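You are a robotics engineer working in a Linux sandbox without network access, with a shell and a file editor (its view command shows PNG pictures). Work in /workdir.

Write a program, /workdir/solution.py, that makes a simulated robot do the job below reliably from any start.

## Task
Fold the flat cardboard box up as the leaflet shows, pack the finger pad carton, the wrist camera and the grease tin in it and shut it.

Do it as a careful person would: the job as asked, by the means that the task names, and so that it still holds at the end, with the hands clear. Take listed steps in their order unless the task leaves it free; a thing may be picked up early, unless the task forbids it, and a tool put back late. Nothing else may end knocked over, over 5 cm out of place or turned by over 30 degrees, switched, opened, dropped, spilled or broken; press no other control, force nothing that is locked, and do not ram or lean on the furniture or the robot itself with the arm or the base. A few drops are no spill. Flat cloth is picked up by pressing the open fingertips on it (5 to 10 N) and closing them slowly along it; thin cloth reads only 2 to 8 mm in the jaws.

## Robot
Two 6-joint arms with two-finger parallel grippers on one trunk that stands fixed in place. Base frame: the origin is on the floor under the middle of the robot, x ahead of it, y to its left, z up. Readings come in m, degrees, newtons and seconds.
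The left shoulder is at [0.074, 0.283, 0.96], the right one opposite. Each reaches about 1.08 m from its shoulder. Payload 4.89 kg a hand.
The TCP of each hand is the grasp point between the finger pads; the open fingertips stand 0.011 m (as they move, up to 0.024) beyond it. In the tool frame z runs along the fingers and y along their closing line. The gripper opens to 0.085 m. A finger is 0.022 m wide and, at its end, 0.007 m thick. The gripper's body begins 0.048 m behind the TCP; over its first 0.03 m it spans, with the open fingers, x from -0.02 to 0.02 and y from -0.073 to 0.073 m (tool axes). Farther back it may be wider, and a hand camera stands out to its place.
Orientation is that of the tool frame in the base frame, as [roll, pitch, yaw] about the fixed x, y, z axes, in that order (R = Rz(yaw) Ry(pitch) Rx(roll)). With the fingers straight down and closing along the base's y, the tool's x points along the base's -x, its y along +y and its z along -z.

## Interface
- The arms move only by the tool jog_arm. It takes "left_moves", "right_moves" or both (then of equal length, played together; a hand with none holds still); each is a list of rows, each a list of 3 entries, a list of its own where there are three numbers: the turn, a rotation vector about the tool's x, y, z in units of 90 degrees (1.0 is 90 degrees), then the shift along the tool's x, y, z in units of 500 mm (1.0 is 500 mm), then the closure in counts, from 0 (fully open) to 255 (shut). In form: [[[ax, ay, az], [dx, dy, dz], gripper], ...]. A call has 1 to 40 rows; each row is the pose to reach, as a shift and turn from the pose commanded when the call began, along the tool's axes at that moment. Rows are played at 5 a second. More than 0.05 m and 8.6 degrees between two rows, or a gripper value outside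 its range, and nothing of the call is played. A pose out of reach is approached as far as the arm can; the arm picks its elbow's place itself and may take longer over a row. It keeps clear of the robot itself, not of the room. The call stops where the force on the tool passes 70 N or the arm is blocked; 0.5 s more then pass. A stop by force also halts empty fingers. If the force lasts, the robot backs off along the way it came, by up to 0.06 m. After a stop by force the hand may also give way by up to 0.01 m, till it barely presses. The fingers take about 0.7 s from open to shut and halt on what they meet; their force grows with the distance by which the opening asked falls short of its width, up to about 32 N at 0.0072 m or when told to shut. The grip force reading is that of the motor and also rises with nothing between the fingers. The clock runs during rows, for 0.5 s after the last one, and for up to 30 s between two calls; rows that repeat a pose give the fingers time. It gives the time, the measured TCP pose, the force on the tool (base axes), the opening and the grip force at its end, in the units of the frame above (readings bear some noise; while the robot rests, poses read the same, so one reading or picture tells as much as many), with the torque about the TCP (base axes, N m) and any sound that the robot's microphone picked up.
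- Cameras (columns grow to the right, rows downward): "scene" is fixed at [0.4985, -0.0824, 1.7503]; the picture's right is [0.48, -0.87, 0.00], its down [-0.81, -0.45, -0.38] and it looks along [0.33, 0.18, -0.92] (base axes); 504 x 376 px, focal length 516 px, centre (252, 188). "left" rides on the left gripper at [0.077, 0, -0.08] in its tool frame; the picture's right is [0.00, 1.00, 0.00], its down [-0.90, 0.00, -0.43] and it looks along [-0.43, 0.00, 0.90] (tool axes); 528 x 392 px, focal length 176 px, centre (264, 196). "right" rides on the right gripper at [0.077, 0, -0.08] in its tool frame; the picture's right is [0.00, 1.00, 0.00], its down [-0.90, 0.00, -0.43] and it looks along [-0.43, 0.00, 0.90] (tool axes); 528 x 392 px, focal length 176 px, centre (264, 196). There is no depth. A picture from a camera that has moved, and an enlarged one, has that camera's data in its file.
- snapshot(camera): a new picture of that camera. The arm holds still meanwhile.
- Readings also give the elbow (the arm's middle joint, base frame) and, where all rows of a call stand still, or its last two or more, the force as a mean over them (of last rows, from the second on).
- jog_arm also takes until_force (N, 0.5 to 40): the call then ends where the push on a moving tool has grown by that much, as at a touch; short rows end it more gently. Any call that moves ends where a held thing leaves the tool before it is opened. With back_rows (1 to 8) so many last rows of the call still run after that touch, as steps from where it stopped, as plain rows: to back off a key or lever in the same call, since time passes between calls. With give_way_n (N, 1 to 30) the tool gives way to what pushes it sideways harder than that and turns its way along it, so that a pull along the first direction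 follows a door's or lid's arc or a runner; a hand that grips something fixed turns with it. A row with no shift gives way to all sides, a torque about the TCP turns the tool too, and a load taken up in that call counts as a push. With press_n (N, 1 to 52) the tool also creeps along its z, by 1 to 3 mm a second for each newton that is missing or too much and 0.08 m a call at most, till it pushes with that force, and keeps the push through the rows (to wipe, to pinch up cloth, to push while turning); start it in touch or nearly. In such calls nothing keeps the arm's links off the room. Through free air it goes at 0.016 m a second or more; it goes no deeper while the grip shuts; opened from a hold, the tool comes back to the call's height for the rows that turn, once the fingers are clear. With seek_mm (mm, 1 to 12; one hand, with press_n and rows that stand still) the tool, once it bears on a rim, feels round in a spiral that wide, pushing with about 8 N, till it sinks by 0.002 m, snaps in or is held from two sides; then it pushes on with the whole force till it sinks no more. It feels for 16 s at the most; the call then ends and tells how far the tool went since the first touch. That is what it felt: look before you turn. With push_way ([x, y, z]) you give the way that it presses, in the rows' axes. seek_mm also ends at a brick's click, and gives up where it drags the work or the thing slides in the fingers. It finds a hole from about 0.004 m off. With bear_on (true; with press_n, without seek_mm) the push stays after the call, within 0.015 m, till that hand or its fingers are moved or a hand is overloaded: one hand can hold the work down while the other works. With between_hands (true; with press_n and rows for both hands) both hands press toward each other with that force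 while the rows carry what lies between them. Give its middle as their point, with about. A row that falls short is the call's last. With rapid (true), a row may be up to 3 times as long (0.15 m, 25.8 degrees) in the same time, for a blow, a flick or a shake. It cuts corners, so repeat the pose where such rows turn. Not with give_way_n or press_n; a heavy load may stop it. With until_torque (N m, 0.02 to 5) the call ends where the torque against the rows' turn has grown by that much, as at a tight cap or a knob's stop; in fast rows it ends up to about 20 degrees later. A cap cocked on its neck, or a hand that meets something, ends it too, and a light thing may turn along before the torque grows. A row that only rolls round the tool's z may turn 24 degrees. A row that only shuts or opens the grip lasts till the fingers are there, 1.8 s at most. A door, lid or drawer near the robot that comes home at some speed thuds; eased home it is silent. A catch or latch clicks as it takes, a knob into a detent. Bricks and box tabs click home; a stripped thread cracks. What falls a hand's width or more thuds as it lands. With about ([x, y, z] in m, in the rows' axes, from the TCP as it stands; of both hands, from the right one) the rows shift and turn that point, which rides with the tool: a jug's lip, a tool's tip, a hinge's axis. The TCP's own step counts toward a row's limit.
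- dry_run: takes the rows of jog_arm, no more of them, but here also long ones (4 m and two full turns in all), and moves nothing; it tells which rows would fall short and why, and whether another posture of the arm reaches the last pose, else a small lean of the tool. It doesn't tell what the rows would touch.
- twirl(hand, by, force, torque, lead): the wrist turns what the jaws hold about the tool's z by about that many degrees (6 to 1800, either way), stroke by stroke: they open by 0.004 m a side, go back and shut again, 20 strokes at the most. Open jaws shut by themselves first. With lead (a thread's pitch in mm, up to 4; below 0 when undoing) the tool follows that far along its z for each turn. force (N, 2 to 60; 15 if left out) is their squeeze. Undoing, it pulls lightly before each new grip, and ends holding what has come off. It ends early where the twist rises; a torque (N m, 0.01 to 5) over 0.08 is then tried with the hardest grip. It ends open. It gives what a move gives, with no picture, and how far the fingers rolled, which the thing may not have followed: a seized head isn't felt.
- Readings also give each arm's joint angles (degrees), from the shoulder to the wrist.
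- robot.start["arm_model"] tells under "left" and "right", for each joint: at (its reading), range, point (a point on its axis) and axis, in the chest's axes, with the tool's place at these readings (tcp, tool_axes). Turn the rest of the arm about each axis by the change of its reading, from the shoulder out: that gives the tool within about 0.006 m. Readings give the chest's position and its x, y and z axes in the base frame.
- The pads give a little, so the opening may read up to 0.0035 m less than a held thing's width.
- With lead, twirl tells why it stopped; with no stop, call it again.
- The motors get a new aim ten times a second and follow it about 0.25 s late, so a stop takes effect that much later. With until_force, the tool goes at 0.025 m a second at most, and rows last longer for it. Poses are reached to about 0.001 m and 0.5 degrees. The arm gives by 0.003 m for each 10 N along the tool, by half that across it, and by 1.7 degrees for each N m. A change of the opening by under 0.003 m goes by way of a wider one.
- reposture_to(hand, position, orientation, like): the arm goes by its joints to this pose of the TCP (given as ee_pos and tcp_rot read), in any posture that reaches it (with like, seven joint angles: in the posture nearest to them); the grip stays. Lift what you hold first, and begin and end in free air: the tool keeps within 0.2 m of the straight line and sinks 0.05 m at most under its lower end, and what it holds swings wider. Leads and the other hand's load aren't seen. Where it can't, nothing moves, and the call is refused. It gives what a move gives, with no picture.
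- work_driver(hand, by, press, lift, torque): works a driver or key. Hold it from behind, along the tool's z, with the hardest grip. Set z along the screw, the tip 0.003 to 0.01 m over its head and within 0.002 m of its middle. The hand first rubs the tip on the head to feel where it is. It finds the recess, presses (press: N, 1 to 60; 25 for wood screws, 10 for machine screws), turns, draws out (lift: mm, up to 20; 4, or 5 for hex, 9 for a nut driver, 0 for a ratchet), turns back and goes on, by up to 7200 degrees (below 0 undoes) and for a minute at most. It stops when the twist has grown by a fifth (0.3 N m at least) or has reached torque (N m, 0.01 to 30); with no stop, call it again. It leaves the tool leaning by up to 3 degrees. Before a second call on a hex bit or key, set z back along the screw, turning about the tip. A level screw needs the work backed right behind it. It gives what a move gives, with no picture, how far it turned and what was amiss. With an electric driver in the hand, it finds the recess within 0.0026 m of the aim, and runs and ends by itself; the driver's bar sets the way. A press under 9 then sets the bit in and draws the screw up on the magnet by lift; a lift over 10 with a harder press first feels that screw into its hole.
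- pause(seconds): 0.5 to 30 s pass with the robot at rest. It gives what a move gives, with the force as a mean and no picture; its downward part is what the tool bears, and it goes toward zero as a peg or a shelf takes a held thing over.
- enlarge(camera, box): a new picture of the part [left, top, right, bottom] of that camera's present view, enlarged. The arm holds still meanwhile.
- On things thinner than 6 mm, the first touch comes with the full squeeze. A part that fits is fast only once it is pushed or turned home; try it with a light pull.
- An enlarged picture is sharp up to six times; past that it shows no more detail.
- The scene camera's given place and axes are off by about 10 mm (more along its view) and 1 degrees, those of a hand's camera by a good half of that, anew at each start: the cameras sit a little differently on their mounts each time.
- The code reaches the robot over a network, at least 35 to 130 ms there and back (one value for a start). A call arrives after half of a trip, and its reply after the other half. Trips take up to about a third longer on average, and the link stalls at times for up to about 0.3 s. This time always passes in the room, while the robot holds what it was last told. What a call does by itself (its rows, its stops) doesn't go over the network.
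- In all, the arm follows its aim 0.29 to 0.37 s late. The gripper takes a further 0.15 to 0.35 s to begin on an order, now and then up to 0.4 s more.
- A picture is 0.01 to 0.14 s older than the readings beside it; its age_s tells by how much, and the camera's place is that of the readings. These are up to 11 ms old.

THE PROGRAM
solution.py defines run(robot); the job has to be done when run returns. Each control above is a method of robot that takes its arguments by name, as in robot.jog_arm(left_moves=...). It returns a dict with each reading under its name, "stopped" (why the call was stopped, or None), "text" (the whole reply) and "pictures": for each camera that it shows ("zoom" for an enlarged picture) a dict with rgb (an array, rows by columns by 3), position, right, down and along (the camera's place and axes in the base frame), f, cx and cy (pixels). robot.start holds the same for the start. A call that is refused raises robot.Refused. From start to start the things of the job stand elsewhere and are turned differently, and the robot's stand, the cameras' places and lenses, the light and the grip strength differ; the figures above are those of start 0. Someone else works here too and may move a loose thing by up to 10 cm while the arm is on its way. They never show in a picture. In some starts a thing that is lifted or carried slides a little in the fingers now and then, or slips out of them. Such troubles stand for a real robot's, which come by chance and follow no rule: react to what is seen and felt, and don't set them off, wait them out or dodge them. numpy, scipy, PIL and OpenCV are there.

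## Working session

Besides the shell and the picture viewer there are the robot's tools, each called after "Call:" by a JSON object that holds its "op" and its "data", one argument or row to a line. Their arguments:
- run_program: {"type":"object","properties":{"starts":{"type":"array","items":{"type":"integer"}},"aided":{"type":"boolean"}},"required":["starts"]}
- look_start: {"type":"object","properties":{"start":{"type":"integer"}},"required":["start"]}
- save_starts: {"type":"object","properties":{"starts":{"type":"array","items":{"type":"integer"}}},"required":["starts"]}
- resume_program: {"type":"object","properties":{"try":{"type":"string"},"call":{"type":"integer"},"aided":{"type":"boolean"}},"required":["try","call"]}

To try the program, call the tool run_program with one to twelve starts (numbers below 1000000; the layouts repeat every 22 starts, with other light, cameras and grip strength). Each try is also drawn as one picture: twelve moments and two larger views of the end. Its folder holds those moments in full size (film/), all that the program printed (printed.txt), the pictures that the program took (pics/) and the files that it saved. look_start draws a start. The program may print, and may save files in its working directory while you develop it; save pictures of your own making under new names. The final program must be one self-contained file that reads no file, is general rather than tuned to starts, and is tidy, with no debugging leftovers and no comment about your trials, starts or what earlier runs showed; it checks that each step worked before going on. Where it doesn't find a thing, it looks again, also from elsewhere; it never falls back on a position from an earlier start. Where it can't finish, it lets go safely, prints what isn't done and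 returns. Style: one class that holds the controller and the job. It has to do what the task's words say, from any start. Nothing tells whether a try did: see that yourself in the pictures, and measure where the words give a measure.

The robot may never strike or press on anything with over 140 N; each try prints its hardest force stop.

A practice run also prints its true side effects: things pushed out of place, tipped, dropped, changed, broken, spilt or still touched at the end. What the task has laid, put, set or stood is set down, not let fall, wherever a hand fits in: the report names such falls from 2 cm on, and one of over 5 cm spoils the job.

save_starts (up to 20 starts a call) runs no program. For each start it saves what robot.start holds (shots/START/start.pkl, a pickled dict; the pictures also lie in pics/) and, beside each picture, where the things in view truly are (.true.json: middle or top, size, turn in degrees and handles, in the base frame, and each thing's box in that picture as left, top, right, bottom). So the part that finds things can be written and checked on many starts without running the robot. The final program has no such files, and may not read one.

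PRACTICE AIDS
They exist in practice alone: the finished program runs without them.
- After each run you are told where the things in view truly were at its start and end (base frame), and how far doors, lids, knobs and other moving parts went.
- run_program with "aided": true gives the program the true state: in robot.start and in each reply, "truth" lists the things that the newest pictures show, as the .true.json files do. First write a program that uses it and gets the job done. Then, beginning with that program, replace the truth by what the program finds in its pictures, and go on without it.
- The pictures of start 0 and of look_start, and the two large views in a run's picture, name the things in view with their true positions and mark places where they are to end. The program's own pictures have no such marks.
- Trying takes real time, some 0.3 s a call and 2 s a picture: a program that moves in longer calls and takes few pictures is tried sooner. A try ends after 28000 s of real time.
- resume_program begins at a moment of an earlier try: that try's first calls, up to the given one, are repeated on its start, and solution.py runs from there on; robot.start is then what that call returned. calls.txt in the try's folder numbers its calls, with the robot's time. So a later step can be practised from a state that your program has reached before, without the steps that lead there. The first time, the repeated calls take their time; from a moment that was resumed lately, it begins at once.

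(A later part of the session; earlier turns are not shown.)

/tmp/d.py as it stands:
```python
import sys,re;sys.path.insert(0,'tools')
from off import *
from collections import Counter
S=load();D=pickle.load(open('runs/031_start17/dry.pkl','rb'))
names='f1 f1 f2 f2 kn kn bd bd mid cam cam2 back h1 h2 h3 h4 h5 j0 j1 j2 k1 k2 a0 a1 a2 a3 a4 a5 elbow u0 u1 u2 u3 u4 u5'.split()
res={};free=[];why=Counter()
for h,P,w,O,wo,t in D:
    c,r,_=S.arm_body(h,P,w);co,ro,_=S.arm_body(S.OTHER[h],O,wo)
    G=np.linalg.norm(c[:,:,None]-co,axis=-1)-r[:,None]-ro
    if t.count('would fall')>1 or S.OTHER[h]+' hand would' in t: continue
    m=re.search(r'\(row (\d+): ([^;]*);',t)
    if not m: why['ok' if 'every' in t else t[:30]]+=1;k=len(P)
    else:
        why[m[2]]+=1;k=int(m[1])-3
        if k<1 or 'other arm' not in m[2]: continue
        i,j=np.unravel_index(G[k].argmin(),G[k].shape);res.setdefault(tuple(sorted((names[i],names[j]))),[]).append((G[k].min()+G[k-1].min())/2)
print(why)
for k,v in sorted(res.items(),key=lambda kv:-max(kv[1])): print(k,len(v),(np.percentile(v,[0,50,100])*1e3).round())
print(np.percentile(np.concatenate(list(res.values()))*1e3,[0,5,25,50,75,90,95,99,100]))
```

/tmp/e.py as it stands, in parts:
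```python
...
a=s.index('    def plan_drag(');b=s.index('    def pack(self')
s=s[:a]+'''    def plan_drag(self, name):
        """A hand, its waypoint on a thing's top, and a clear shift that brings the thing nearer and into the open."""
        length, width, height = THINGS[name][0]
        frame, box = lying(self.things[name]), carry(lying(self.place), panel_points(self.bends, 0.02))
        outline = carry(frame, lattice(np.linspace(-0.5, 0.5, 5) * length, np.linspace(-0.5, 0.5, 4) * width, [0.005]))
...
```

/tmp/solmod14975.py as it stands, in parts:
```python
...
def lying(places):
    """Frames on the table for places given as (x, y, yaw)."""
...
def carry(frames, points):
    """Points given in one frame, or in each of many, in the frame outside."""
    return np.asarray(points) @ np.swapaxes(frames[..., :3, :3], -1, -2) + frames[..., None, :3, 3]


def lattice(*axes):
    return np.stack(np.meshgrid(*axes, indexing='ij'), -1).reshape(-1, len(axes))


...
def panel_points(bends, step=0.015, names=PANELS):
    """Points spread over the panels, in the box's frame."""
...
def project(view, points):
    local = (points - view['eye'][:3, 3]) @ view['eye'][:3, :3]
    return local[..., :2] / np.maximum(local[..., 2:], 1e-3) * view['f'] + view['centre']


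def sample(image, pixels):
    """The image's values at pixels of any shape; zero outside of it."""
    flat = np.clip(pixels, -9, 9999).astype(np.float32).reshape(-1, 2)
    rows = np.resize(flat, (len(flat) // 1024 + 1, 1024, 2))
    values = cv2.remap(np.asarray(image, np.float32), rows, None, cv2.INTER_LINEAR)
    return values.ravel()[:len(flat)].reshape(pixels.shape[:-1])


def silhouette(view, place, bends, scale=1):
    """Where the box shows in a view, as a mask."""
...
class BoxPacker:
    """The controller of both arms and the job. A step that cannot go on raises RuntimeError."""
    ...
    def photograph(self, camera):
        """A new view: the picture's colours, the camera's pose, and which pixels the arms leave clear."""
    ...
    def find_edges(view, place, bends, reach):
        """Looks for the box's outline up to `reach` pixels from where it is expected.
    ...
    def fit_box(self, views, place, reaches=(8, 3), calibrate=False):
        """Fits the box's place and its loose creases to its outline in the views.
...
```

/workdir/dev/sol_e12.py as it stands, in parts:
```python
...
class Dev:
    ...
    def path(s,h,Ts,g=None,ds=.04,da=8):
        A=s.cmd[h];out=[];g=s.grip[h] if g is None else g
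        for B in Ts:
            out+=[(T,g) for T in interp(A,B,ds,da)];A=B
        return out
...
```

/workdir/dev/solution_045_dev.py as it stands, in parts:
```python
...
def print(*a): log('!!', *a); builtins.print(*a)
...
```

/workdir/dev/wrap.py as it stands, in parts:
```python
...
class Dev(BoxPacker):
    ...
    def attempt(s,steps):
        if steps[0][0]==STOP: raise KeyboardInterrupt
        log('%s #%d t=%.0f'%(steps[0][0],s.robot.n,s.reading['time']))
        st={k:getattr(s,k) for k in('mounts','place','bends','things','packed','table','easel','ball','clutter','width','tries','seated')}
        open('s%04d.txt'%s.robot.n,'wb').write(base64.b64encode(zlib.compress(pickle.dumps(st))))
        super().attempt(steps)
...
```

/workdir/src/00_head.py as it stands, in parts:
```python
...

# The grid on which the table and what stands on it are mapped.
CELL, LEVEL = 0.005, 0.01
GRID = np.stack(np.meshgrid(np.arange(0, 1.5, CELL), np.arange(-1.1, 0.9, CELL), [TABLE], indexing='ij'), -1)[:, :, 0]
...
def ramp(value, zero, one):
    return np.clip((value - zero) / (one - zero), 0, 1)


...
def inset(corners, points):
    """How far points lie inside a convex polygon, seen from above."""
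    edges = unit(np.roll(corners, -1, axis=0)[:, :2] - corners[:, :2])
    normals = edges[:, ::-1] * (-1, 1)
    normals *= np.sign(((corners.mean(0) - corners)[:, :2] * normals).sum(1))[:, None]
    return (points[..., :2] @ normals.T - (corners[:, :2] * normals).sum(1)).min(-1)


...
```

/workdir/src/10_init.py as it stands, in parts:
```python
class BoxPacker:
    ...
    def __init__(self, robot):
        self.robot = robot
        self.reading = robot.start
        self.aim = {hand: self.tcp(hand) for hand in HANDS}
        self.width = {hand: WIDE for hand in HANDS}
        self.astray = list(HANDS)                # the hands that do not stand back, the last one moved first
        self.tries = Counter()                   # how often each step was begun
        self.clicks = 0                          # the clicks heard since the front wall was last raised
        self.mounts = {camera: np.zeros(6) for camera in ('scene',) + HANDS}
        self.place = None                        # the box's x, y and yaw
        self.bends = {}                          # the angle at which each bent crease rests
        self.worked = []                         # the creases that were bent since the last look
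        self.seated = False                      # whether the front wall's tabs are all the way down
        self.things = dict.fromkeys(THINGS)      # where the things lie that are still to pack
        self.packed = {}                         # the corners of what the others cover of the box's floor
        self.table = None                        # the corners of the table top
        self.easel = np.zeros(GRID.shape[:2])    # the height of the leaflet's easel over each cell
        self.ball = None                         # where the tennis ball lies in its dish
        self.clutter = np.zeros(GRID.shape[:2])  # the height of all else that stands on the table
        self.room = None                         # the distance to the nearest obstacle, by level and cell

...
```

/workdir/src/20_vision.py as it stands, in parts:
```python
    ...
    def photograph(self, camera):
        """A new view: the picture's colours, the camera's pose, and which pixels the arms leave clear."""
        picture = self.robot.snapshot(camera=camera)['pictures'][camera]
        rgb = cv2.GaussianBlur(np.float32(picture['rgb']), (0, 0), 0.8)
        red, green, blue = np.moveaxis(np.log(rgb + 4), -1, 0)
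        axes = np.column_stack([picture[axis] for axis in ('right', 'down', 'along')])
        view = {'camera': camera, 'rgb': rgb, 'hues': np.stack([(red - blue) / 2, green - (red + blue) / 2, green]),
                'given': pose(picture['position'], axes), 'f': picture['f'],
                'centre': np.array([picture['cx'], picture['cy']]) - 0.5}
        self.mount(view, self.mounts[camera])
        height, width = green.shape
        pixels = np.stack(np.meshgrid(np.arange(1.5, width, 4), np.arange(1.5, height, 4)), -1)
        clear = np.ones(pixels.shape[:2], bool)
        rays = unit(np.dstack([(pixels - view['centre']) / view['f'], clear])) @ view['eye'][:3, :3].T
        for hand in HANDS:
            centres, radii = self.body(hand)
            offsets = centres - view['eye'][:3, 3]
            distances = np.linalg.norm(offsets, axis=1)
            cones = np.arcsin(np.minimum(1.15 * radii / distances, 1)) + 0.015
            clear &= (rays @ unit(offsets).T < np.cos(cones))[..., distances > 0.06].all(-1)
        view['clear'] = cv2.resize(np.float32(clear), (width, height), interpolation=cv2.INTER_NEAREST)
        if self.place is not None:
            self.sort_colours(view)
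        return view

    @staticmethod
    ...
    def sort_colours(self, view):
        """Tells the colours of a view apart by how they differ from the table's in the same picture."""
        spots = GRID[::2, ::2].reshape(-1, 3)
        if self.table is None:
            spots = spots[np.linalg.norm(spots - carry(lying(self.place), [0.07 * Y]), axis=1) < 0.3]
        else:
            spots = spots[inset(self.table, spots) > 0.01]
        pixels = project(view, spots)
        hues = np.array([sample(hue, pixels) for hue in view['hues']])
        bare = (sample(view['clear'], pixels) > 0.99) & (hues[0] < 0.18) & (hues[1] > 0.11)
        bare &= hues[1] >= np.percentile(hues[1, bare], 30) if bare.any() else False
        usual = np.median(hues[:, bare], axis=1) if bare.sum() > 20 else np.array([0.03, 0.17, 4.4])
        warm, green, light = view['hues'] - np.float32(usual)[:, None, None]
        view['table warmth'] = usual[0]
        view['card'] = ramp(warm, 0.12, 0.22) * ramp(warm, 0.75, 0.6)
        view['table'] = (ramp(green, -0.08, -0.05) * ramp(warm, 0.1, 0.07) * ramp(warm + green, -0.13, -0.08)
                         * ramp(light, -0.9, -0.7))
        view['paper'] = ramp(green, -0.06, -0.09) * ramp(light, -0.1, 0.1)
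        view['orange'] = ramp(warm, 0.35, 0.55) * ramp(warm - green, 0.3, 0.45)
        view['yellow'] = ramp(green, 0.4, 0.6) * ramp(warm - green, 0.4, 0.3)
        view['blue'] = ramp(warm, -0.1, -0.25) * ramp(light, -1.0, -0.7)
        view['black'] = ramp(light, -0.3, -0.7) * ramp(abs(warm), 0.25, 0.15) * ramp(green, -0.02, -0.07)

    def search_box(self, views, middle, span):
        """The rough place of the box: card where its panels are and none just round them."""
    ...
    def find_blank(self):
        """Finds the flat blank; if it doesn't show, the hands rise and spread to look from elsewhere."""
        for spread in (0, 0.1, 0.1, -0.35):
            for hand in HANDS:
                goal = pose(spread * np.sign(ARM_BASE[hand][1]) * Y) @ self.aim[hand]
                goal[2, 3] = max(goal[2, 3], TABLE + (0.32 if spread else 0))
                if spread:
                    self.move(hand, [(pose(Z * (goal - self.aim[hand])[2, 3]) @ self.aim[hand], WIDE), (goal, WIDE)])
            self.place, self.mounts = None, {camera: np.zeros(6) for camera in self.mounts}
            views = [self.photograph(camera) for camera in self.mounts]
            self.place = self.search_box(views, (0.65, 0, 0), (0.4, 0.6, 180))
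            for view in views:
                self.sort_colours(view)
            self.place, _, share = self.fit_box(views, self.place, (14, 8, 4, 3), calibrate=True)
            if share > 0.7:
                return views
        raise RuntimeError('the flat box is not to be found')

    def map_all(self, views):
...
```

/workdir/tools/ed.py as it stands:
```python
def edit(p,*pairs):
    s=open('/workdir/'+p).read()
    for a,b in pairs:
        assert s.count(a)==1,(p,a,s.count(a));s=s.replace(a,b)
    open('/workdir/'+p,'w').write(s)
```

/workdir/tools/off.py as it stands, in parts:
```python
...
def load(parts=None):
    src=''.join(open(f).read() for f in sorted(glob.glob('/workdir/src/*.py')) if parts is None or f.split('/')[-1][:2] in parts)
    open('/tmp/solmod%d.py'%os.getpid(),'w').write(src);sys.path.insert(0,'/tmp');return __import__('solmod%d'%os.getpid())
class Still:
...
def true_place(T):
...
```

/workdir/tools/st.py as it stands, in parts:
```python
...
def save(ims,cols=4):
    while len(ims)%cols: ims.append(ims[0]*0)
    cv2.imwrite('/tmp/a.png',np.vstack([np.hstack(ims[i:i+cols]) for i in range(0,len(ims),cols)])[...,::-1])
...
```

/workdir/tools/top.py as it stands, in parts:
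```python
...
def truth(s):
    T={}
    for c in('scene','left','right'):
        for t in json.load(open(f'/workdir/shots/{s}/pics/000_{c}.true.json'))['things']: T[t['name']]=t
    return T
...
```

```bash
cd /workdir; ls shots | wc -l; cat tools/top.py | head -20; grep -n -A14 "^def best_place\|^def sample\|^def ramp\|^def silhouette" src/00_head.py; grep -n "hues\|warmth\|sort_colours" src/*.py dev/wrap.py tools/fake.py | cut -c1-120
```

```text
82
import json,pickle,numpy as np,cv2
def topview(p,B,x0,x1,y0,y1,res,z=.743):
    xs=np.arange(x0,x1,res);ys=np.arange(y1,y0,-res);gx,gy=np.meshgrid(xs,ys)
    P=np.stack([gx,gy,0*gx],-1)@B[:3,:3].T+B[:3,3];P[...,2]=z
    D=P-np.array(p['position']);w=D@np.array(p['along'])
    u=D@np.array(p['right'])/w*p['f']+p['cx'];v=D@np.array(p['down'])/w*p['f']+p['cy']
    return cv2.remap(p['rgb'],(u-.5).astype('f4'),(v-.5).astype('f4'),cv2.INTER_CUBIC)
def truth(s):
    T={}
    for c in('scene','left','right'):
        for t in json.load(open(f'/workdir/shots/{s}/pics/000_{c}.true.json'))['things']: T[t['name']]=t
    return T
if __name__=='__main__':
    ims=[]
    for s in range(20):
        st=pickle.load(open(f'shots/{s}/start.pkl','rb'))
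        im=topview(st['pictures']['scene'],np.eye(4),-.05,1.3,-.85,.75,.004).copy()
        f=lambda x,y:(int((x+.05)/.004),int((.75-y)/.004))
        for y in(.42,-.42):
            cv2.circle(im,f(.06,y),4,(255,0,0),-1);cv2.circle(im,f(.06,y),int(.92/.004),(255,255,0),1)
99:def ramp(value, zero, one):
100-    return np.clip((value - zero) / (one - zero), 0, 1)
101-
102-
103-def swing(start, toward, angle):
104-    """The direction `start`, turned by `angle` toward a direction square to it."""
105-    return start * np.cos(np.radians(angle)) + toward * np.sin(np.radians(angle))
106-
107-
108-def turn(axis, angle):
109-    return Rotation.from_rotvec(unit(axis) * angle, degrees=True).as_matrix()
110-
111-
112-def pose(position, rotation=np.eye(3)):
113-    frame = np.eye(4)
--
281:def sample(image, pixels):
282-    """The image's values at pixels of any shape; zero outside of it."""
283-    flat = np.clip(pixels, -9, 9999).astype(np.float32).reshape(-1, 2)
284-    rows = np.resize(flat, (len(flat) // 1024 + 1, 1024, 2))
285-    values = cv2.remap(np.asarray(image, np.float32), rows, None, cv2.INTER_LINEAR)
286-    return values.ravel()[:len(flat)].reshape(pixels.shape[:-1])
287-
288-
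289:def silhouette(view, place, bends, scale=1):
290-    """Where the box shows in a view, as a mask."""
291-    mask = np.zeros(np.multiply(view['clear'].shape, scale), np.uint8)
292-    frames = panel_frames(bends)
293-    for name, (*_, corners) in PANELS.items():
294-        solid = np.r_[corners - Z * CARD / 2, corners + Z * CARD / 2]
295-        pixels = np.clip(project(view, carry(lying(place) @ frames[name], solid)), -4000, 4000)
296-        cv2.fillConvexPoly(mask, cv2.convexHull(np.int32(pixels * scale * 16)), 1, shift=4)
297-    return mask
298-
299-
300:def best_place(clues, middle, span, step):
301-    """The place (x, y, yaw) near `middle` where points fall best on images, and its score.
302-
303-    A clue is (view, image, points); it scores the image's mean over the points."""
304-    def score(places):
305-        frames = lying(places)
306-        return sum(sample(image, project(view, carry(frames, points))).mean(-1) for view, image, points in clues)
307-
308-    step = np.array(step, float)
309-    places = middle + lattice(*[np.arange(-(s // d), s // d + 1) * d for s, d in zip(span, step)])
310-    for _ in range(5):
311-        scores = np.concatenate([score(places[i:i + 2000]) for i in range(0, len(places), 2000)])
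312-        best = places[np.argsort(-scores)[:24]]
313-        step /= 2
314-        places = np.unique((best[:, None] + lattice(*[(-1, 0, 1)] * 3) * step).reshape(-1, 3).round(6), axis=0)
src/20_vision.py:9:        view = {'camera': camera, 'rgb': rgb, 'hues': np.stack([(red - blue) / 2, green - (red + blue
src/20_vision.py:25:            self.sort_colours(view)
src/20_vision.py:33:    def sort_colours(self, view):
src/20_vision.py:41:        hues = np.array([sample(hue, pixels) for hue in view['hues']])
src/20_vision.py:42:        bare = (sample(view['clear'], pixels) > 0.99) & (hues[0] < 0.18) & (hues[1] > 0.11)
src/20_vision.py:43:        bare &= hues[1] >= np.percentile(hues[1, bare], 30) if bare.any() else False
src/20_vision.py:44:        usual = np.median(hues[:, bare], axis=1) if bare.sum() > 20 else np.array([0.03, 0.17, 4.4])
src/20_vision.py:45:        warm, green, light = view['hues'] - np.float32(usual)[:, None, None]
src/20_vision.py:46:        view['table warmth'] = usual[0]
src/20_vision.py:65:            card = view['card'] if 'card' in view else ramp(view['hues'][0], 0.2, 0.27)
src/20_vision.py:77:        tint = view['rgb'][..., 0] - np.float32(np.exp(2 * view['table warmth'])) * view['rgb'][...,
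src/20_vision.py:344:                self.sort_colours(view)
src/20_vision.py:353:            self.sort_colours(view)
```

```bash
cd /workdir && cat > tools/cast.py <<'E'
import sys;sys.path.insert(0,'/workdir/tools')
from off import *
S=load();np.set_printoptions(precision=3,suppress=True,linewidth=200)
R=[]
for s in sorted(map(int,os.listdir('/workdir/shots'))):
    b=S.BoxPacker(Still(s));pl=true_place(truth(s))
    out=S.panel_points({},.008);ar=S.lattice(np.arange(-.14,.19,.01),np.arange(-.26,.3,.01),[0]);d=np.linalg.norm(ar[:,None,:2]-out[:,:2],axis=-1).min(1)
    tb=S.carry(S.lying(pl),ar[(d>.012)&(d<.04)&((ar[:,0]>0)|(ar[:,1]<-.14))]);cd=S.carry(S.lying(pl),S.lattice(np.linspace(-.07,.07,8),np.linspace(-.17,.32,25),[0]))
    for k,c in enumerate(b.mounts):
        v=b.photograph(c);o=[]
        for p in(tb,cd):
            px=S.project(v,p);ok=S.sample(v['clear'],px)>.99
            o+=list(np.median([S.sample(h,px)[ok] for h in v['hues']],1)) if ok.sum()>25 else [np.nan]*3
        R.append([s,k,*o])
R=np.array(R);np.save('/tmp/cast.npy',R)
for k in range(3):
    r=R[R[:,1]==k];r=r[~np.isnan(r).any(1)];print('cam',k,len(r))
    for nm,x in(('table',r[:,2:5]),('card',r[:,5:8]),('diff',r[:,5:8]-r[:,2:5])): print('  ',nm,'mean',x.mean(0),'sd',x.std(0),'min',x.min(0),'max',x.max(0))
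r=R[~np.isnan(R).any(1)]
for col in(2,3): o=np.argsort(r[:,col]);print(r[o[:4]]);print(r[o[-5:]])
E
python tools/cast.py
```

```text
cam 0 82
   table mean [0.038 0.161 4.525] sd [0.038 0.016 0.133] min [-0.043  0.121  4.241] max [0.13  0.198 4.887]
   card mean [0.366 0.114 4.584] sd [0.037 0.018 0.138] min [0.282 0.071 4.231] max [0.473 0.157 4.922]
   diff mean [ 0.329 -0.047  0.06 ] sd [0.014 0.011 0.055] min [ 0.296 -0.065 -0.046] max [ 0.356 -0.019  0.183]
cam 1 82
   table mean [0.036 0.162 4.55 ] sd [0.044 0.019 0.144] min [-0.056  0.119  4.143] max [0.197 0.205 4.912]
   card mean [0.364 0.116 4.616] sd [0.044 0.02  0.138] min [0.269 0.073 4.21 ] max [0.523 0.157 4.934]
   diff mean [ 0.327 -0.046  0.065] sd [0.014 0.011 0.056] min [ 0.288 -0.069 -0.075] max [ 0.356 -0.011  0.193]
cam 2 82
   table mean [0.043 0.146 4.76 ] sd [0.047 0.021 0.119] min [-0.073  0.101  4.503] max [0.207 0.186 5.125]
   card mean [0.337 0.113 4.835] sd [0.037 0.019 0.113] min [0.256 0.063 4.516] max [0.42  0.147 5.14 ]
   diff mean [ 0.294 -0.033  0.075] sd [0.026 0.011 0.052] min [ 0.167 -0.055 -0.072] max [0.338 0.007 0.168]
[[2059.       2.      -0.073    0.173    4.66     0.258    0.118    4.722]
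 [  10.       1.      -0.056    0.144    4.593    0.269    0.096    4.681]
 [   8.       1.      -0.055    0.181    4.332    0.296    0.112    4.38 ]
 [2056.       1.      -0.054    0.151    4.529    0.282    0.092    4.635]]
[[2042.       0.       0.13     0.178    4.459    0.463    0.133    4.485]
 [2026.       2.       0.138    0.113    4.758    0.348    0.108    4.848]
 [ 343.       1.       0.197    0.119    4.472    0.523    0.075    4.49 ]
 [2018.       2.       0.199    0.101    4.519    0.38     0.096    4.612]
 [   2.       2.       0.207    0.103    4.955    0.374    0.11     4.984]]
[[2018.       2.       0.199    0.101    4.519    0.38     0.096    4.612]
 [2048.       2.       0.113    0.101    4.825    0.372    0.102    4.822]
 [   2.       2.       0.207    0.103    4.955    0.374    0.11     4.984]
 [2033.       2.      -0.003    0.104    4.835    0.274    0.063    4.925]]
[[2010.       1.       0.045    0.191    4.755    0.352    0.153    4.809]
 [  17.       0.       0.046    0.198    4.695    0.361    0.157    4.747]
 [  21.       1.       0.005    0.204    4.433    0.338    0.148    4.603]
 [2021.       1.      -0.02     0.204    4.544    0.321    0.149    4.488]
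 [2009.       1.       0.055    0.205    4.511    0.386    0.155    4.639]]
```

```bash
cd /workdir && python - <<'E'
import sys; sys.path.insert(0,'tools')
from ed import edit
edit('src/20_vision.py',
("""        if self.place is not None:
            self.sort_colours(view)
        return view
""","""        self.sort_colours(view)
        return view
"""),
('''        """Tells the colours of a view apart by how they differ from the table's in the same picture."""
        spots = GRID[::2, ::2].reshape(-1, 3)
        if self.table is None:
            spots = spots[np.linalg.norm(spots - carry(lying(self.place), [0.07 * Y]), axis=1) < 0.3]
        else:
            spots = spots[inset(self.table, spots) > 0.01]
        pixels = project(view, spots)
        hues = np.array([sample(hue, pixels) for hue in view['hues']])
        bare = (sample(view['clear'], pixels) > 0.99) & (hues[0] < 0.18) & (hues[1] > 0.11)
        bare &= hues[1] >= np.percentile(hues[1, bare], 30) if bare.any() else False
        usual = np.median(hues[:, bare], axis=1) if bare.sum() > 20 else np.array([0.03, 0.17, 4.4])
''','''        """Tells the colours of a view apart by how they differ from the table's in the same picture.

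        Each camera has a colour cast of its own, so at the first look the table is told as the greenest surface."""
        def greenest(hues, percent):
            return np.median(hues[:, hues[1] >= np.percentile(hues[1], 100 - percent)], axis=1)

        spots = GRID[::2, ::2].reshape(-1, 3)
        pixels = project(view, spots[inset(WORK_AREA if self.table is None else self.table, spots) > 0.01])
        hues = np.array([sample(hue, pixels) for hue in view['hues']])[:, sample(view['clear'], pixels) > 0.99]
        if self.place is None and hues.shape[1] > 100:
            self.table_hues[view['camera']] = greenest(hues, 20)
        usual = self.table_hues[view['camera']]
        bare = (hues[0] < usual[0] + 0.14) & (hues[1] > usual[1] - 0.05)
        if bare.sum() > 30:
            usual = greenest(hues[:, bare], 70)
'''),
("""            card = view['card'] if 'card' in view else ramp(view['hues'][0], 0.2, 0.27)
            evidence = cv2.GaussianBlur((2 * card - 1) * view['clear'], (0, 0), 1.5)
""","""            evidence = cv2.GaussianBlur((2 * view['card'] - 1) * view['clear'], (0, 0), 1.5)
"""),
("""            self.place = self.search_box(views, (0.65, 0, 0), (0.4, 0.6, 180))
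            for view in views:
                self.sort_colours(view)
""","""            self.place = self.search_box(views, WORK_AREA.mean(0), (*np.ptp(WORK_AREA, axis=0)[:2] / 2, 180))
"""))
edit('src/10_init.py',("""        self.place = None                        # the box""","""        self.table_hues = dict.fromkeys(self.mounts, TABLE_HUES)
        self.place = None                        # the box"""))
edit('src/00_head.py',("""# The grid on which the table""","""# Where the box is looked for at first, and the table's warmth, greenness and lightness in a camera without a cast.
WORK_AREA = np.array([(0.25, -0.6, 0), (1.05, -0.6, 0), (1.05, 0.6, 0), (0.25, 0.6, 0)])
TABLE_HUES = (0.04, 0.16, 4.5)

# The grid on which the table"""))
edit('dev/wrap.py',("'mounts','place','bends','things'","'mounts','table_hues','place','bends','things'"))
E
cat > tools/first.py <<'E'
"first look on saved starts, optionally with added casts: first.py amount part"
import sys;sys.path.insert(0,'/workdir/tools')
from off import *
S=load();np.set_printoptions(precision=2,suppress=True,linewidth=200)
amt=float(sys.argv[1]);C=np.load('/tmp/cast.npy')
L=sorted(map(int,os.listdir('/workdir/shots')))[int(sys.argv[2])::int(sys.argv[3])]
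for s in L:
    st=Still(s);rng=np.random.default_rng(s);exp=[]
    for k,c in enumerate(('scene','left','right')):
        w,g=amt*rng.choice([-1,1],2)*(.15,.06);p=st.start['pictures'][c]
        p['rgb']=np.clip(p['rgb']*np.exp(np.array([w,g,-w])-max(abs(w),g)/2),0,255).astype('u1')
        r=C[(C[:,0]==s)&(C[:,1]==k)][0];exp.append(r[5:7]-(.327,-.046)+(w,g))
    b=S.BoxPacker(st);T=truth(s);tp=true_place(T);fit=b.fit_box
    def f(*a,**k): r=fit(*a,**k);b.sh=r[2];return r
    b.fit_box=f
    def no(*a): raise RuntimeError('second look')
    b.move=no
    try: vs=b.find_blank();b.map_all(vs)
    except RuntimeError as e: print(s,'FAIL',e,b.sh,flush=True);continue
    e=(b.place-tp)*[1e3,1e3,1];th=[-1 if b.things[n] is None else int(np.linalg.norm(b.things[n][:2]-T[n]['centre'][:2])*1e3) for n in S.THINGS if n in T]
    d=np.array([np.array(b.table_hues[c][:2])-x for c,x in zip(b.mounts,exp)])
    print(s,'%.2f'%b.sh,e.round(1),th,d.ravel(),'ball' if b.ball is not None else '-','easel' if b.easel.any() else '-',flush=True)
E
export OMP_NUM_THREADS=1 OPENBLAS_NUM_THREADS=1; (timeout 560 python tools/first.py 0 0 2 > /tmp/f0.txt 2>&1 &  timeout 560 python tools/first.py 0 1 2 > /tmp/f1.txt 2>&1; wait); sort -n /tmp/f0.txt /tmp/f1.txt
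```

```text
0 0.99 [ 3.2 -1.2  0.1] [2, 3, 3] [-0.03  0.02 -0.01  0.    0.01 -0.02] ball easel
1 0.98 [-0.8 -0.4 -0.1] [2, 2, 1] [-0.02  0.02  0.01 -0.    0.01 -0.01] ball easel
2 1.00 [ 1.9  5.2 -0.3] [8, 5, 6] [ 0.02 -0.02 -0.   -0.01  0.02 -0.03] ball easel
3 0.98 [ 3.1  1.  -0.3] [1, 2, 1] [-0.02  0.02 -0.03  0.02  0.01 -0.  ] ball easel
4 0.99 [3.2 6.4 0.5] [9, 9, 9] [ 0.01 -0.    0.    0.    0.03 -0.01] ball easel
5 0.99 [4.8 1.6 0.3] [4, 6, 6] [ 0.02 -0.01  0.02 -0.01  0.04 -0.01] ball easel
6 0.99 [1.9 4.  0.4] [5, 8, 7] [-0.02  0.02 -0.02  0.02 -0.   -0.01] ball easel
7 0.98 [-3.6 -2.  -0.1] [6, 5, 5] [-0.    0.01 -0.01  0.01  0.03 -0.01] ball easel
8 1.00 [0.9 5.9 0.3] [8, 7, 9] [-0.01  0.02 -0.02  0.03  0.02  0.  ] ball easel
9 1.00 [-0.1  5.2 -0. ] [8, 8, 5] [-0.01  0.01  0.   -0.01  0.02 -0.02] ball easel
10 1.00 [ 2.4 -2.1 -0.1] [1, 2, 2] [0.01 0.01 0.   0.01 0.03 0.01] ball easel
11 0.98 [1.2 4.  0.2] [7, 5, 5] [-0.02  0.02 -0.02  0.02  0.01 -0.01] ball easel
12 0.96 [0.1 1.3 0.3] [2, 4, 3] [-0.01  0.01 -0.    0.    0.01 -0.01] ball easel
13 0.99 [3.1 0.9 0.4] [5, 5, 4] [ 0.03 -0.02  0.03 -0.01  0.04 -0.02] ball easel
14 1.00 [ 1.3  6.4 -0. ] [6, 8, 6] [-0.03  0.02 -0.01 -0.   -0.   -0.01] ball easel
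15 1.00 [3.8 7.2 0.1] [8, 7, 8] [0.01 0.   0.   0.   0.04 0.  ] ball easel
16 1.00 [-1.3  2.2  0.1] [5, 5, 2] [ 0.   -0.   -0.   -0.    0.02 -0.02] ball easel
17 1.00 [ 0.6 -2.8 -0. ] [1, 1, 2] [ 0.02 -0.    0.01  0.    0.05  0.  ] ball easel
18 0.99 [ 5.3  6.3 -0.3] [8, 8, 6] [-0.02  0.01 -0.04  0.02  0.01 -0.02] ball easel
19 0.99 [ 0.3 -1.8 -0.1] [4, 2, 1] [-0.03  0.02 -0.01  0.01 -0.01  0.  ] ball easel
20 0.99 [3.4 4.6 0.2] [3, 8, 5] [ 0.01 -0.02  0.01 -0.02  0.03 -0.02] ball easel
21 0.98 [-3.  -2.  -0.4] [6, 6, 5] [-0.01  0.01 -0.01  0.01  0.03 -0.01] ball easel
343 0.99 [ 0.4 -1.4  0.2] [5, 2, 0] [-0.01  0.01  0.   -0.    0.02 -0.01] ball easel
2001 0.99 [ 1.8  4.3 -0.1] [5, 4, 4] [-0.01  0.02 -0.02  0.02  0.02 -0.  ] ball easel
2002 0.99 [ 4.4 -1.2 -0. ] [3, 5, 3] [-0.01 -0.    0.    0.    0.02 -0.02] ball easel
2003 0.96 [ 1.2  3.1 -0.2] [3, 5, 4] [-0.   -0.    0.01 -0.01  0.02 -0.02] ball easel
2004 0.99 [9.  1.8 0.4] [8, 9, 9] [-0.02  0.01 -0.01  0.01  0.   -0.02] ball easel
2005 1.00 [ 1.8  4.1 -0.1] [4, 5, 4] [-0.01  0.01  0.01 -0.01  0.03 -0.01] ball easel
2006 1.00 [-5.3 10.2  0.4] [16, 14, 13] [ 0.01 -0.    0.   -0.    0.03 -0.01] ball easel
2007 0.99 [-2.9  3.   0. ] [6, 8, 6] [ 0.   -0.01  0.   -0.    0.02 -0.01] ball easel
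2008 0.99 [ 0.7  2.2 -0.1] [2, 4, 2] [-0.01  0.    0.01 -0.01  0.03 -0.02] ball easel
2009 0.99 [-1.5 -0.5 -0.1] [3, 2, 2] [ 0.01 -0.   -0.01  0.01  0.03 -0.01] ball easel
2010 0.99 [-0.9  0.6  0.4] [3, 4, 4] [ 0.02 -0.    0.03 -0.01  0.05 -0.  ] ball easel
2011 0.99 [1.3 3.1 0.1] [6, 7, 3] [ 0.01 -0.01  0.02 -0.    0.04 -0.01] ball easel
2012 0.99 [0.9 1.1 0.4] [5, 7, 5] [-0.01  0.01 -0.    0.01  0.03 -0.01] ball easel
2013 0.98 [ 2.   1.2 -0. ] [3, 3, 1] [-0.02  0.01 -0.01  0.02  0.02 -0.01] ball easel
2014 0.99 [-0.5  2.2  0.2] [4, 6, 3] [-0.02  0.02 -0.01  0.02  0.02 -0.01] ball easel
2015 1.00 [ 1.1 -0.4 -0.2] [6, 3, 1] [ 0.01  0.01  0.02 -0.    0.02 -0.01] ball easel
2016 0.98 [-6.2  2.9  0.1] [8, 8, 7] [-0.01  0.01  0.01 -0.01  0.04 -0.01] ball easel
2017 0.99 [-2.2 -2.6  0.2] [3, 4, 1] [ 0.01 -0.01  0.01 -0.    0.04 -0.01] ball easel
2018 0.99 [-1.8  6.   0.3] [12, 9, 6] [-0.01  0.01 -0.01  0.01  0.   -0.01] ball easel
2019 0.99 [-1.3  7.4  0.2] [10, 11, 8] [ 0.03 -0.01  0.05  0.01  0.06  0.  ] ball easel
2020 0.99 [2.1 1.8 0.2] [4, 4, 4] [ 0.02 -0.01  0.02 -0.02  0.03 -0.02] ball easel
2021 0.99 [ 1.1 -2.3 -0.1] [4, 1, 1] [-0.02  0.02 -0.01  0.01 -0.   -0.  ] ball easel
2022 0.99 [-0.3  9.9  0. ] [10, 12, 10] [-0.01  0.   -0.01  0.01  0.02 -0.02] ball easel
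2023 0.98 [2.9 0.7 0.1] [1, 3, 2] [ 0.    0.    0.01  0.    0.04 -0.  ] ball easel
2024 1.00 [ 2.3 -1.5  0. ] [1, 1, 1] [-0.03  0.02 -0.01  0.    0.02 -0.02] ball easel
2025 0.99 [ 4.5 -2.1 -0. ] [3, 3, 3] [-0.01 -0.   -0.01 -0.    0.02 -0.03] ball easel
2026 0.99 [4.7 3.3 0.1] [4, 4, 6] [-0.02  0.01 -0.01 -0.    0.01 -0.03] ball easel
2027 0.99 [2.5 1.1 0. ] [2, 4, 3] [-0.02  0.02 -0.02  0.02  0.02 -0.02] ball easel
2028 0.99 [-2.1  5.3  0. ] [8, 7, 6] [ 0.02 -0.    0.03 -0.    0.05  0.  ] ball easel
2029 0.99 [ 1.1 -1.3 -0. ] [1, 2, 0] [-0.03  0.01 -0.03  0.02  0.01 -0.01] ball easel
2030 0.99 [2.  2.  0.5] [3, 6, 6] [-0.01  0.01 -0.02  0.01  0.02 -0.02] ball easel
2031 0.99 [7.  2.8 0. ] [5, 6, 5] [-0.    0.01 -0.    0.01  0.02 -0.01] ball easel
2032 0.99 [ 4.1 -4.7  0.3] [3, 5, 4] [-0.    0.01 -0.02  0.02  0.03 -0.  ] ball easel
2033 0.99 [ 2.  -2.1  0.1] [0, 1, 1] [ 0.    0.    0.01 -0.    0.04 -0.  ] ball easel
2034 0.99 [4.2 0.9 0.1] [4, 6, 4] [-0.02  0.02 -0.02  0.02  0.03 -0.01] ball easel
2035 0.99 [1.1 4.2 0.2] [7, 7, 4] [-0.01  0.01 -0.01  0.02  0.   -0.  ] ball easel
2036 0.96 [-3.7  2.2  0.5] [5, 6, 5] [-0.01  0.01 -0.    0.01  0.02 -0.02] ball easel
2037 0.99 [ 3.8  0.6 -0.4] [1, 2, 2] [-0.02  0.02  0.01  0.    0.02 -0.  ] ball easel
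2038 0.99 [ 2.5 -1.1  0.6] [2, 3, 2] [ 0.   -0.   -0.01  0.01  0.03 -0.02] ball easel
2039 0.99 [3.2 1.9 0.5] [6, 4, 7] [-0.01  0.01 -0.    0.01  0.02 -0.  ] ball easel
2040 0.99 [ 0.3 -1.3  0.3] [2, 2, 0] [ 0.02 -0.01  0.03 -0.01  0.02 -0.02] ball easel
2041 0.99 [0.5 3.4 0.3] [6, 8, 5] [ 0.    0.   -0.    0.    0.03 -0.01] ball easel
2042 0.99 [2.8 1.6 0.2] [4, 4, 3] [-0.01  0.   -0.   -0.01  0.02 -0.03] ball easel
2043 0.99 [-0.6  0.6  0.6] [6, 3, 4] [ 0.    0.01  0.02 -0.02  0.03 -0.03] ball easel
2044 0.99 [ 2.7  0.9 -0. ] [1, 4, 1] [-0.01 -0.   -0.01  0.01  0.02 -0.02] ball easel
2045 0.99 [ 5.1 -2.   0. ] [3, 4, 4] [ 0.    0.   -0.01  0.01  0.01 -0.  ] ball easel
2046 0.99 [7.2 3.6 0. ] [5, 9, 8] [ 0.   -0.01  0.01 -0.01  0.03 -0.02] ball easel
2047 0.97 [-1.2 -0.4 -0.4] [4, 4, 3] [-0.01  0.01  0.01  0.    0.04 -0.01] ball easel
2048 0.99 [ 3.7 -1.5  0.5] [3, 5, 6] [-0.01 -0.   -0.01 -0.    0.01 -0.03] ball easel
2049 0.99 [-1.6  3.  -0.4] [5, 7, 4] [-0.01  0.01  0.01 -0.01  0.02 -0.03] ball easel
2050 0.99 [ 0.4  3.6 -0. ] [5, 5, 3] [-0.    0.    0.02 -0.    0.03 -0.  ] ball easel
2051 0.99 [ 2.6  3.7 -0.1] [4, 3, 4] [-0.04  0.02 -0.02  0.02 -0.01  0.  ] ball easel
2052 0.99 [ 1.7  1.5 -0.3] [2, 4, 1] [ 0.   -0.01  0.01 -0.01  0.03 -0.02] ball easel
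2053 0.99 [-4.7 -0.1  0.1] [6, 5, -1] [-0.   -0.    0.   -0.    0.02 -0.01] ball easel
2054 FAIL second look 0.4265129682997118
2055 0.99 [-0.4  0.5 -0.1] [2, 2, 2] [ 0.01 -0.01  0.02 -0.01  0.04 -0.01] ball easel
2056 0.99 [-0.   2.1  0.4] [5, 7, 5] [-0.02  0.02 -0.01  0.02  0.02 -0.  ] ball easel
2057 0.99 [4.5 4.3 0.2] [8, 7, 7] [-0.   -0.    0.   -0.01  0.02 -0.02] ball easel
2058 0.99 [4.2 0.3 0. ] [3, 4, 3] [ 0.01 -0.    0.02 -0.01  0.04 -0.01] ball easel
2059 0.99 [ 2.5 -1.6  0.1] [3, 2, 3] [-0.01  0.02  0.    0.01  0.    0.01] ball easel
```

```bash
cd /workdir && cat > /tmp/g.py <<'E'
import sys;sys.path.insert(0,'/workdir/tools')
from off import *
S=load();np.set_printoptions(precision=3,suppress=True,linewidth=200)
s=int(sys.argv[1]);b=S.BoxPacker(Still(s));tp=true_place(truth(s))
vs=[b.photograph(c) for c in b.mounts];print(b.table_hues);C=np.load('/tmp/cast.npy');print(C[C[:,0]==s])
pl=b.search_box(vs,(.65,0,0),(.4,.6,180));print(pl,tp)
p2,_,sh=b.fit_box(vs,pl,(14,8,4,3),True);print(p2,sh,{k:v*1e3 for k,v in b.mounts.items()})
for v in vs: f,c=b.find_edges(v,p2,{},3);print(len(f),c)
top=[];bot=[]
for v in vs:
    im=v['rgb'].copy();m=S.silhouette(v,p2,{});im[cv2.morphologyEx(m,cv2.MORPH_GRADIENT,np.ones((2,2)))>0]=(0,255,255)
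    top.append(im[:376,:504]);bot.append(np.dstack([v['card'],v['table'],1-v['clear']])[:376,:504]*255)
cv2.imwrite('/tmp/a.png',np.vstack([np.hstack(top),np.hstack(bot)])[...,::-1].astype('u1'))
E
python /tmp/g.py 2054; export OMP_NUM_THREADS=1 OPENBLAS_NUM_THREADS=1; (timeout 500 python tools/first.py 1 0 4 > /tmp/f0.txt 2>&1 &  timeout 500 python tools/first.py 1 1 4 > /tmp/f1.txt 2>&1; wait); sort -n /tmp/f0.txt /tmp/f1.txt | cut -c1-110
```

```text
{'scene': array([0.033, 0.177, 4.645], dtype=float32), 'left': array([0.021, 0.178, 4.529], dtype=float32), 'right': array([0.002, 0.156, 4.914], dtype=float32)}
[[2054.       0.       0.035    0.17     4.607    0.35     0.134    4.735]
 [2054.       1.       0.015    0.183    4.561    0.33     0.13     4.672]
 [2054.       2.       0.01     0.166    4.88     0.298    0.121    5.001]]
[   0.537    0.105 -126.   ] [ 0.647  0.025 54.565]
[   0.467    0.15  -131.326] 0.4265129682997118 {'scene': array([  25.912,  -14.246,   57.303,  -27.256, -109.375,   68.566]), 'left': array([-14.551,   0.585, -47.736,  34.742,  63.583, 142.12 ]), 'right': array([ -1.686, -27.551,  55.134,  84.908, 177.044,   0.264])}
219 289
145 212
131 183
0 0.99 [ 3.3 -1.1  0.1] [2, 3, 3] [-0.04  0.02 -0.02  0.01  0.02 -0.02] ball easel
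1 0.98 [-0.8 -0.3 -0.1] [2, 2, 1] [-0.01  0.02  0.   -0.    0.02 -0.01] ball easel
4 0.99 [3.3 6.5 0.5] [9, 9, 8] [ 0.   -0.01 -0.01 -0.    0.02 -0.01] ball easel
5 0.99 [4.7 1.6 0.3] [4, 6, 6] [ 0.01 -0.01  0.03 -0.02  0.05 -0.01] ball easel
8 1.00 [0.9 5.9 0.3] [8, 7, 9] [-0.02  0.02 -0.01  0.02  0.02  0.01] ball easel
9 1.00 [-0.1  5.1 -0. ] [8, 8, 5] [-0.    0.   -0.   -0.    0.02 -0.02] ball easel
12 0.96 [0.1 1.3 0.3] [2, 4, 3] [-0.02  0.02 -0.01 -0.    0.02 -0.01] ball easel
13 0.99 [3.1 0.9 0.4] [5, 5, 4] [ 0.03 -0.02  0.02 -0.02  0.05 -0.02] ball easel
16 1.00 [-1.3  2.4  0.1] [5, 5, 3] [-0.   -0.01 -0.01  0.    0.01 -0.02] ball easel
17 1.00 [ 0.7 -2.8 -0. ] [1, 1, 2] [ 0.01 -0.    0.02  0.01  0.06 -0.  ] ball easel
20 0.99 [3.5 4.8 0.2] [3, 8, 6] [ 0.   -0.01  0.02 -0.02  0.03 -0.02] ball easel
21 0.98 [-2.8 -2.  -0.4] [6, 6, 5] [ 0.    0.01 -0.    0.01  0.03 -0.01] ball easel
2002 0.99 [ 4.4 -1.2 -0. ] [3, 5, 3] [-0.01 -0.    0.01 -0.    0.02 -0.02] ball easel
2003 0.96 [ 1.3  3.1 -0.2] [3, 5, 4] [-0.01 -0.    0.   -0.01  0.02 -0.02] ball easel
2006 1.00 [-5.6 10.1  0.4] [16, 14, 13] [ 0.01 -0.   -0.   -0.01  0.04 -0.01] ball easel
2007 0.99 [-2.9  3.   0. ] [6, 8, 6] [ 0.01 -0.01  0.01  0.    0.03 -0.01] ball easel
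2010 0.98 [-1.   0.6  0.4] [3, 3, 4] [ 0.01  0.    0.02 -0.01  0.04  0.  ] ball easel
2011 0.99 [1.3 3.2 0.1] [6, 7, 3] [ 0.01 -0.01  0.01  0.    0.03 -0.01] ball easel
2014 0.99 [-0.5  2.1  0.2] [4, 6, 3] [-0.01  0.02 -0.02  0.02  0.01 -0.01] ball easel
2015 1.00 [ 1.1 -0.3 -0.2] [6, 3, 1] [ 0.    0.    0.03  0.    0.03 -0.01] ball easel
2018 0.99 [-1.8  6.1  0.3] [12, 9, 6] [-0.01  0.02  0.    0.02  0.01 -0.01] ball easel
2019 0.99 [-1.3  7.4  0.2] [10, 11, 8] [ 0.04 -0.01  0.05  0.01  0.05  0.  ] ball easel
2022 0.99 [-0.3  9.9  0. ] [10, 12, 10] [-0.02  0.01 -0.01  0.01  0.03 -0.02] ball easel
2023 0.98 [2.8 0.8 0.1] [1, 3, 2] [ 0.01  0.01  0.02  0.01  0.04 -0.  ] ball easel
2026 0.99 [4.6 3.4 0.1] [4, 4, 6] [-0.02  0.01 -0.   -0.01  0.02 -0.02] ball easel
2027 0.99 [2.6 1.1 0. ] [2, 4, 3] [-0.03  0.02 -0.01  0.02  0.02 -0.02] ball easel
2030 0.99 [2.1 2.  0.5] [4, 6, 6] [-0.    0.01 -0.01  0.01  0.03 -0.02] ball easel
2031 0.99 [7.  2.9 0. ] [5, 6, 5] [-0.01  0.01  0.    0.    0.02 -0.02] ball easel
2034 0.99 [4.2 0.8 0.1] [4, 6, 4] [-0.01  0.02 -0.01  0.02  0.02 -0.01] ball easel
2035 0.99 [1.2 4.1 0.2] [7, 7, 4] [-0.01  0.02 -0.    0.01 -0.   -0.  ] ball easel
2038 0.99 [ 2.5 -1.   0.6] [1, 3, 2] [-0.01 -0.01 -0.    0.    0.02 -0.02] ball easel
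2039 0.98 [3.2 1.8 0.5] [6, 4, 7] [-0.02  0.01  0.01  0.01  0.02 -0.01] ball easel
2042 0.99 [2.8 1.6 0.2] [4, 4, 3] [-0.02 -0.   -0.01 -0.01  0.01 -0.03] ball easel
2043 0.99 [-0.6  0.6  0.6] [6, 3, 4] [ 0.01  0.01  0.02 -0.02  0.02 -0.03] ball easel
2046 0.99 [7.3 3.7 0. ] [5, 9, 8] [ 0.01 -0.01  0.02 -0.01  0.04 -0.02] ball easel
2047 0.97 [-1.3 -0.4 -0.4] [4, 4, 3] [ 0.    0.01  0.02 -0.    0.03 -0.02] ball easel
2050 1.00 [ 0.2  3.7 -0. ] [6, 5, 3] [ 0.01 -0.    0.01 -0.01  0.04 -0.  ] ball easel
2051 0.99 [ 2.7  3.8 -0.1] [4, 3, 4] [-0.04  0.02 -0.03  0.02 -0.    0.  ] ball easel
2054 FAIL second look 0.4246376811594203
2055 0.99 [-0.4  0.4 -0.1] [2, 2, 2] [ 0.02 -0.01  0.03 -0.01  0.04 -0.01] ball easel
2058 0.99 [4.2 0.3 0. ] [3, 4, 3] [ 0.   -0.    0.03 -0.01  0.05 -0.01] ball easel
2059 0.99 [ 2.4 -1.5  0.1] [2, 2, 3] [-0.    0.02  0.01  0.    0.01  0.01] ball easel
```

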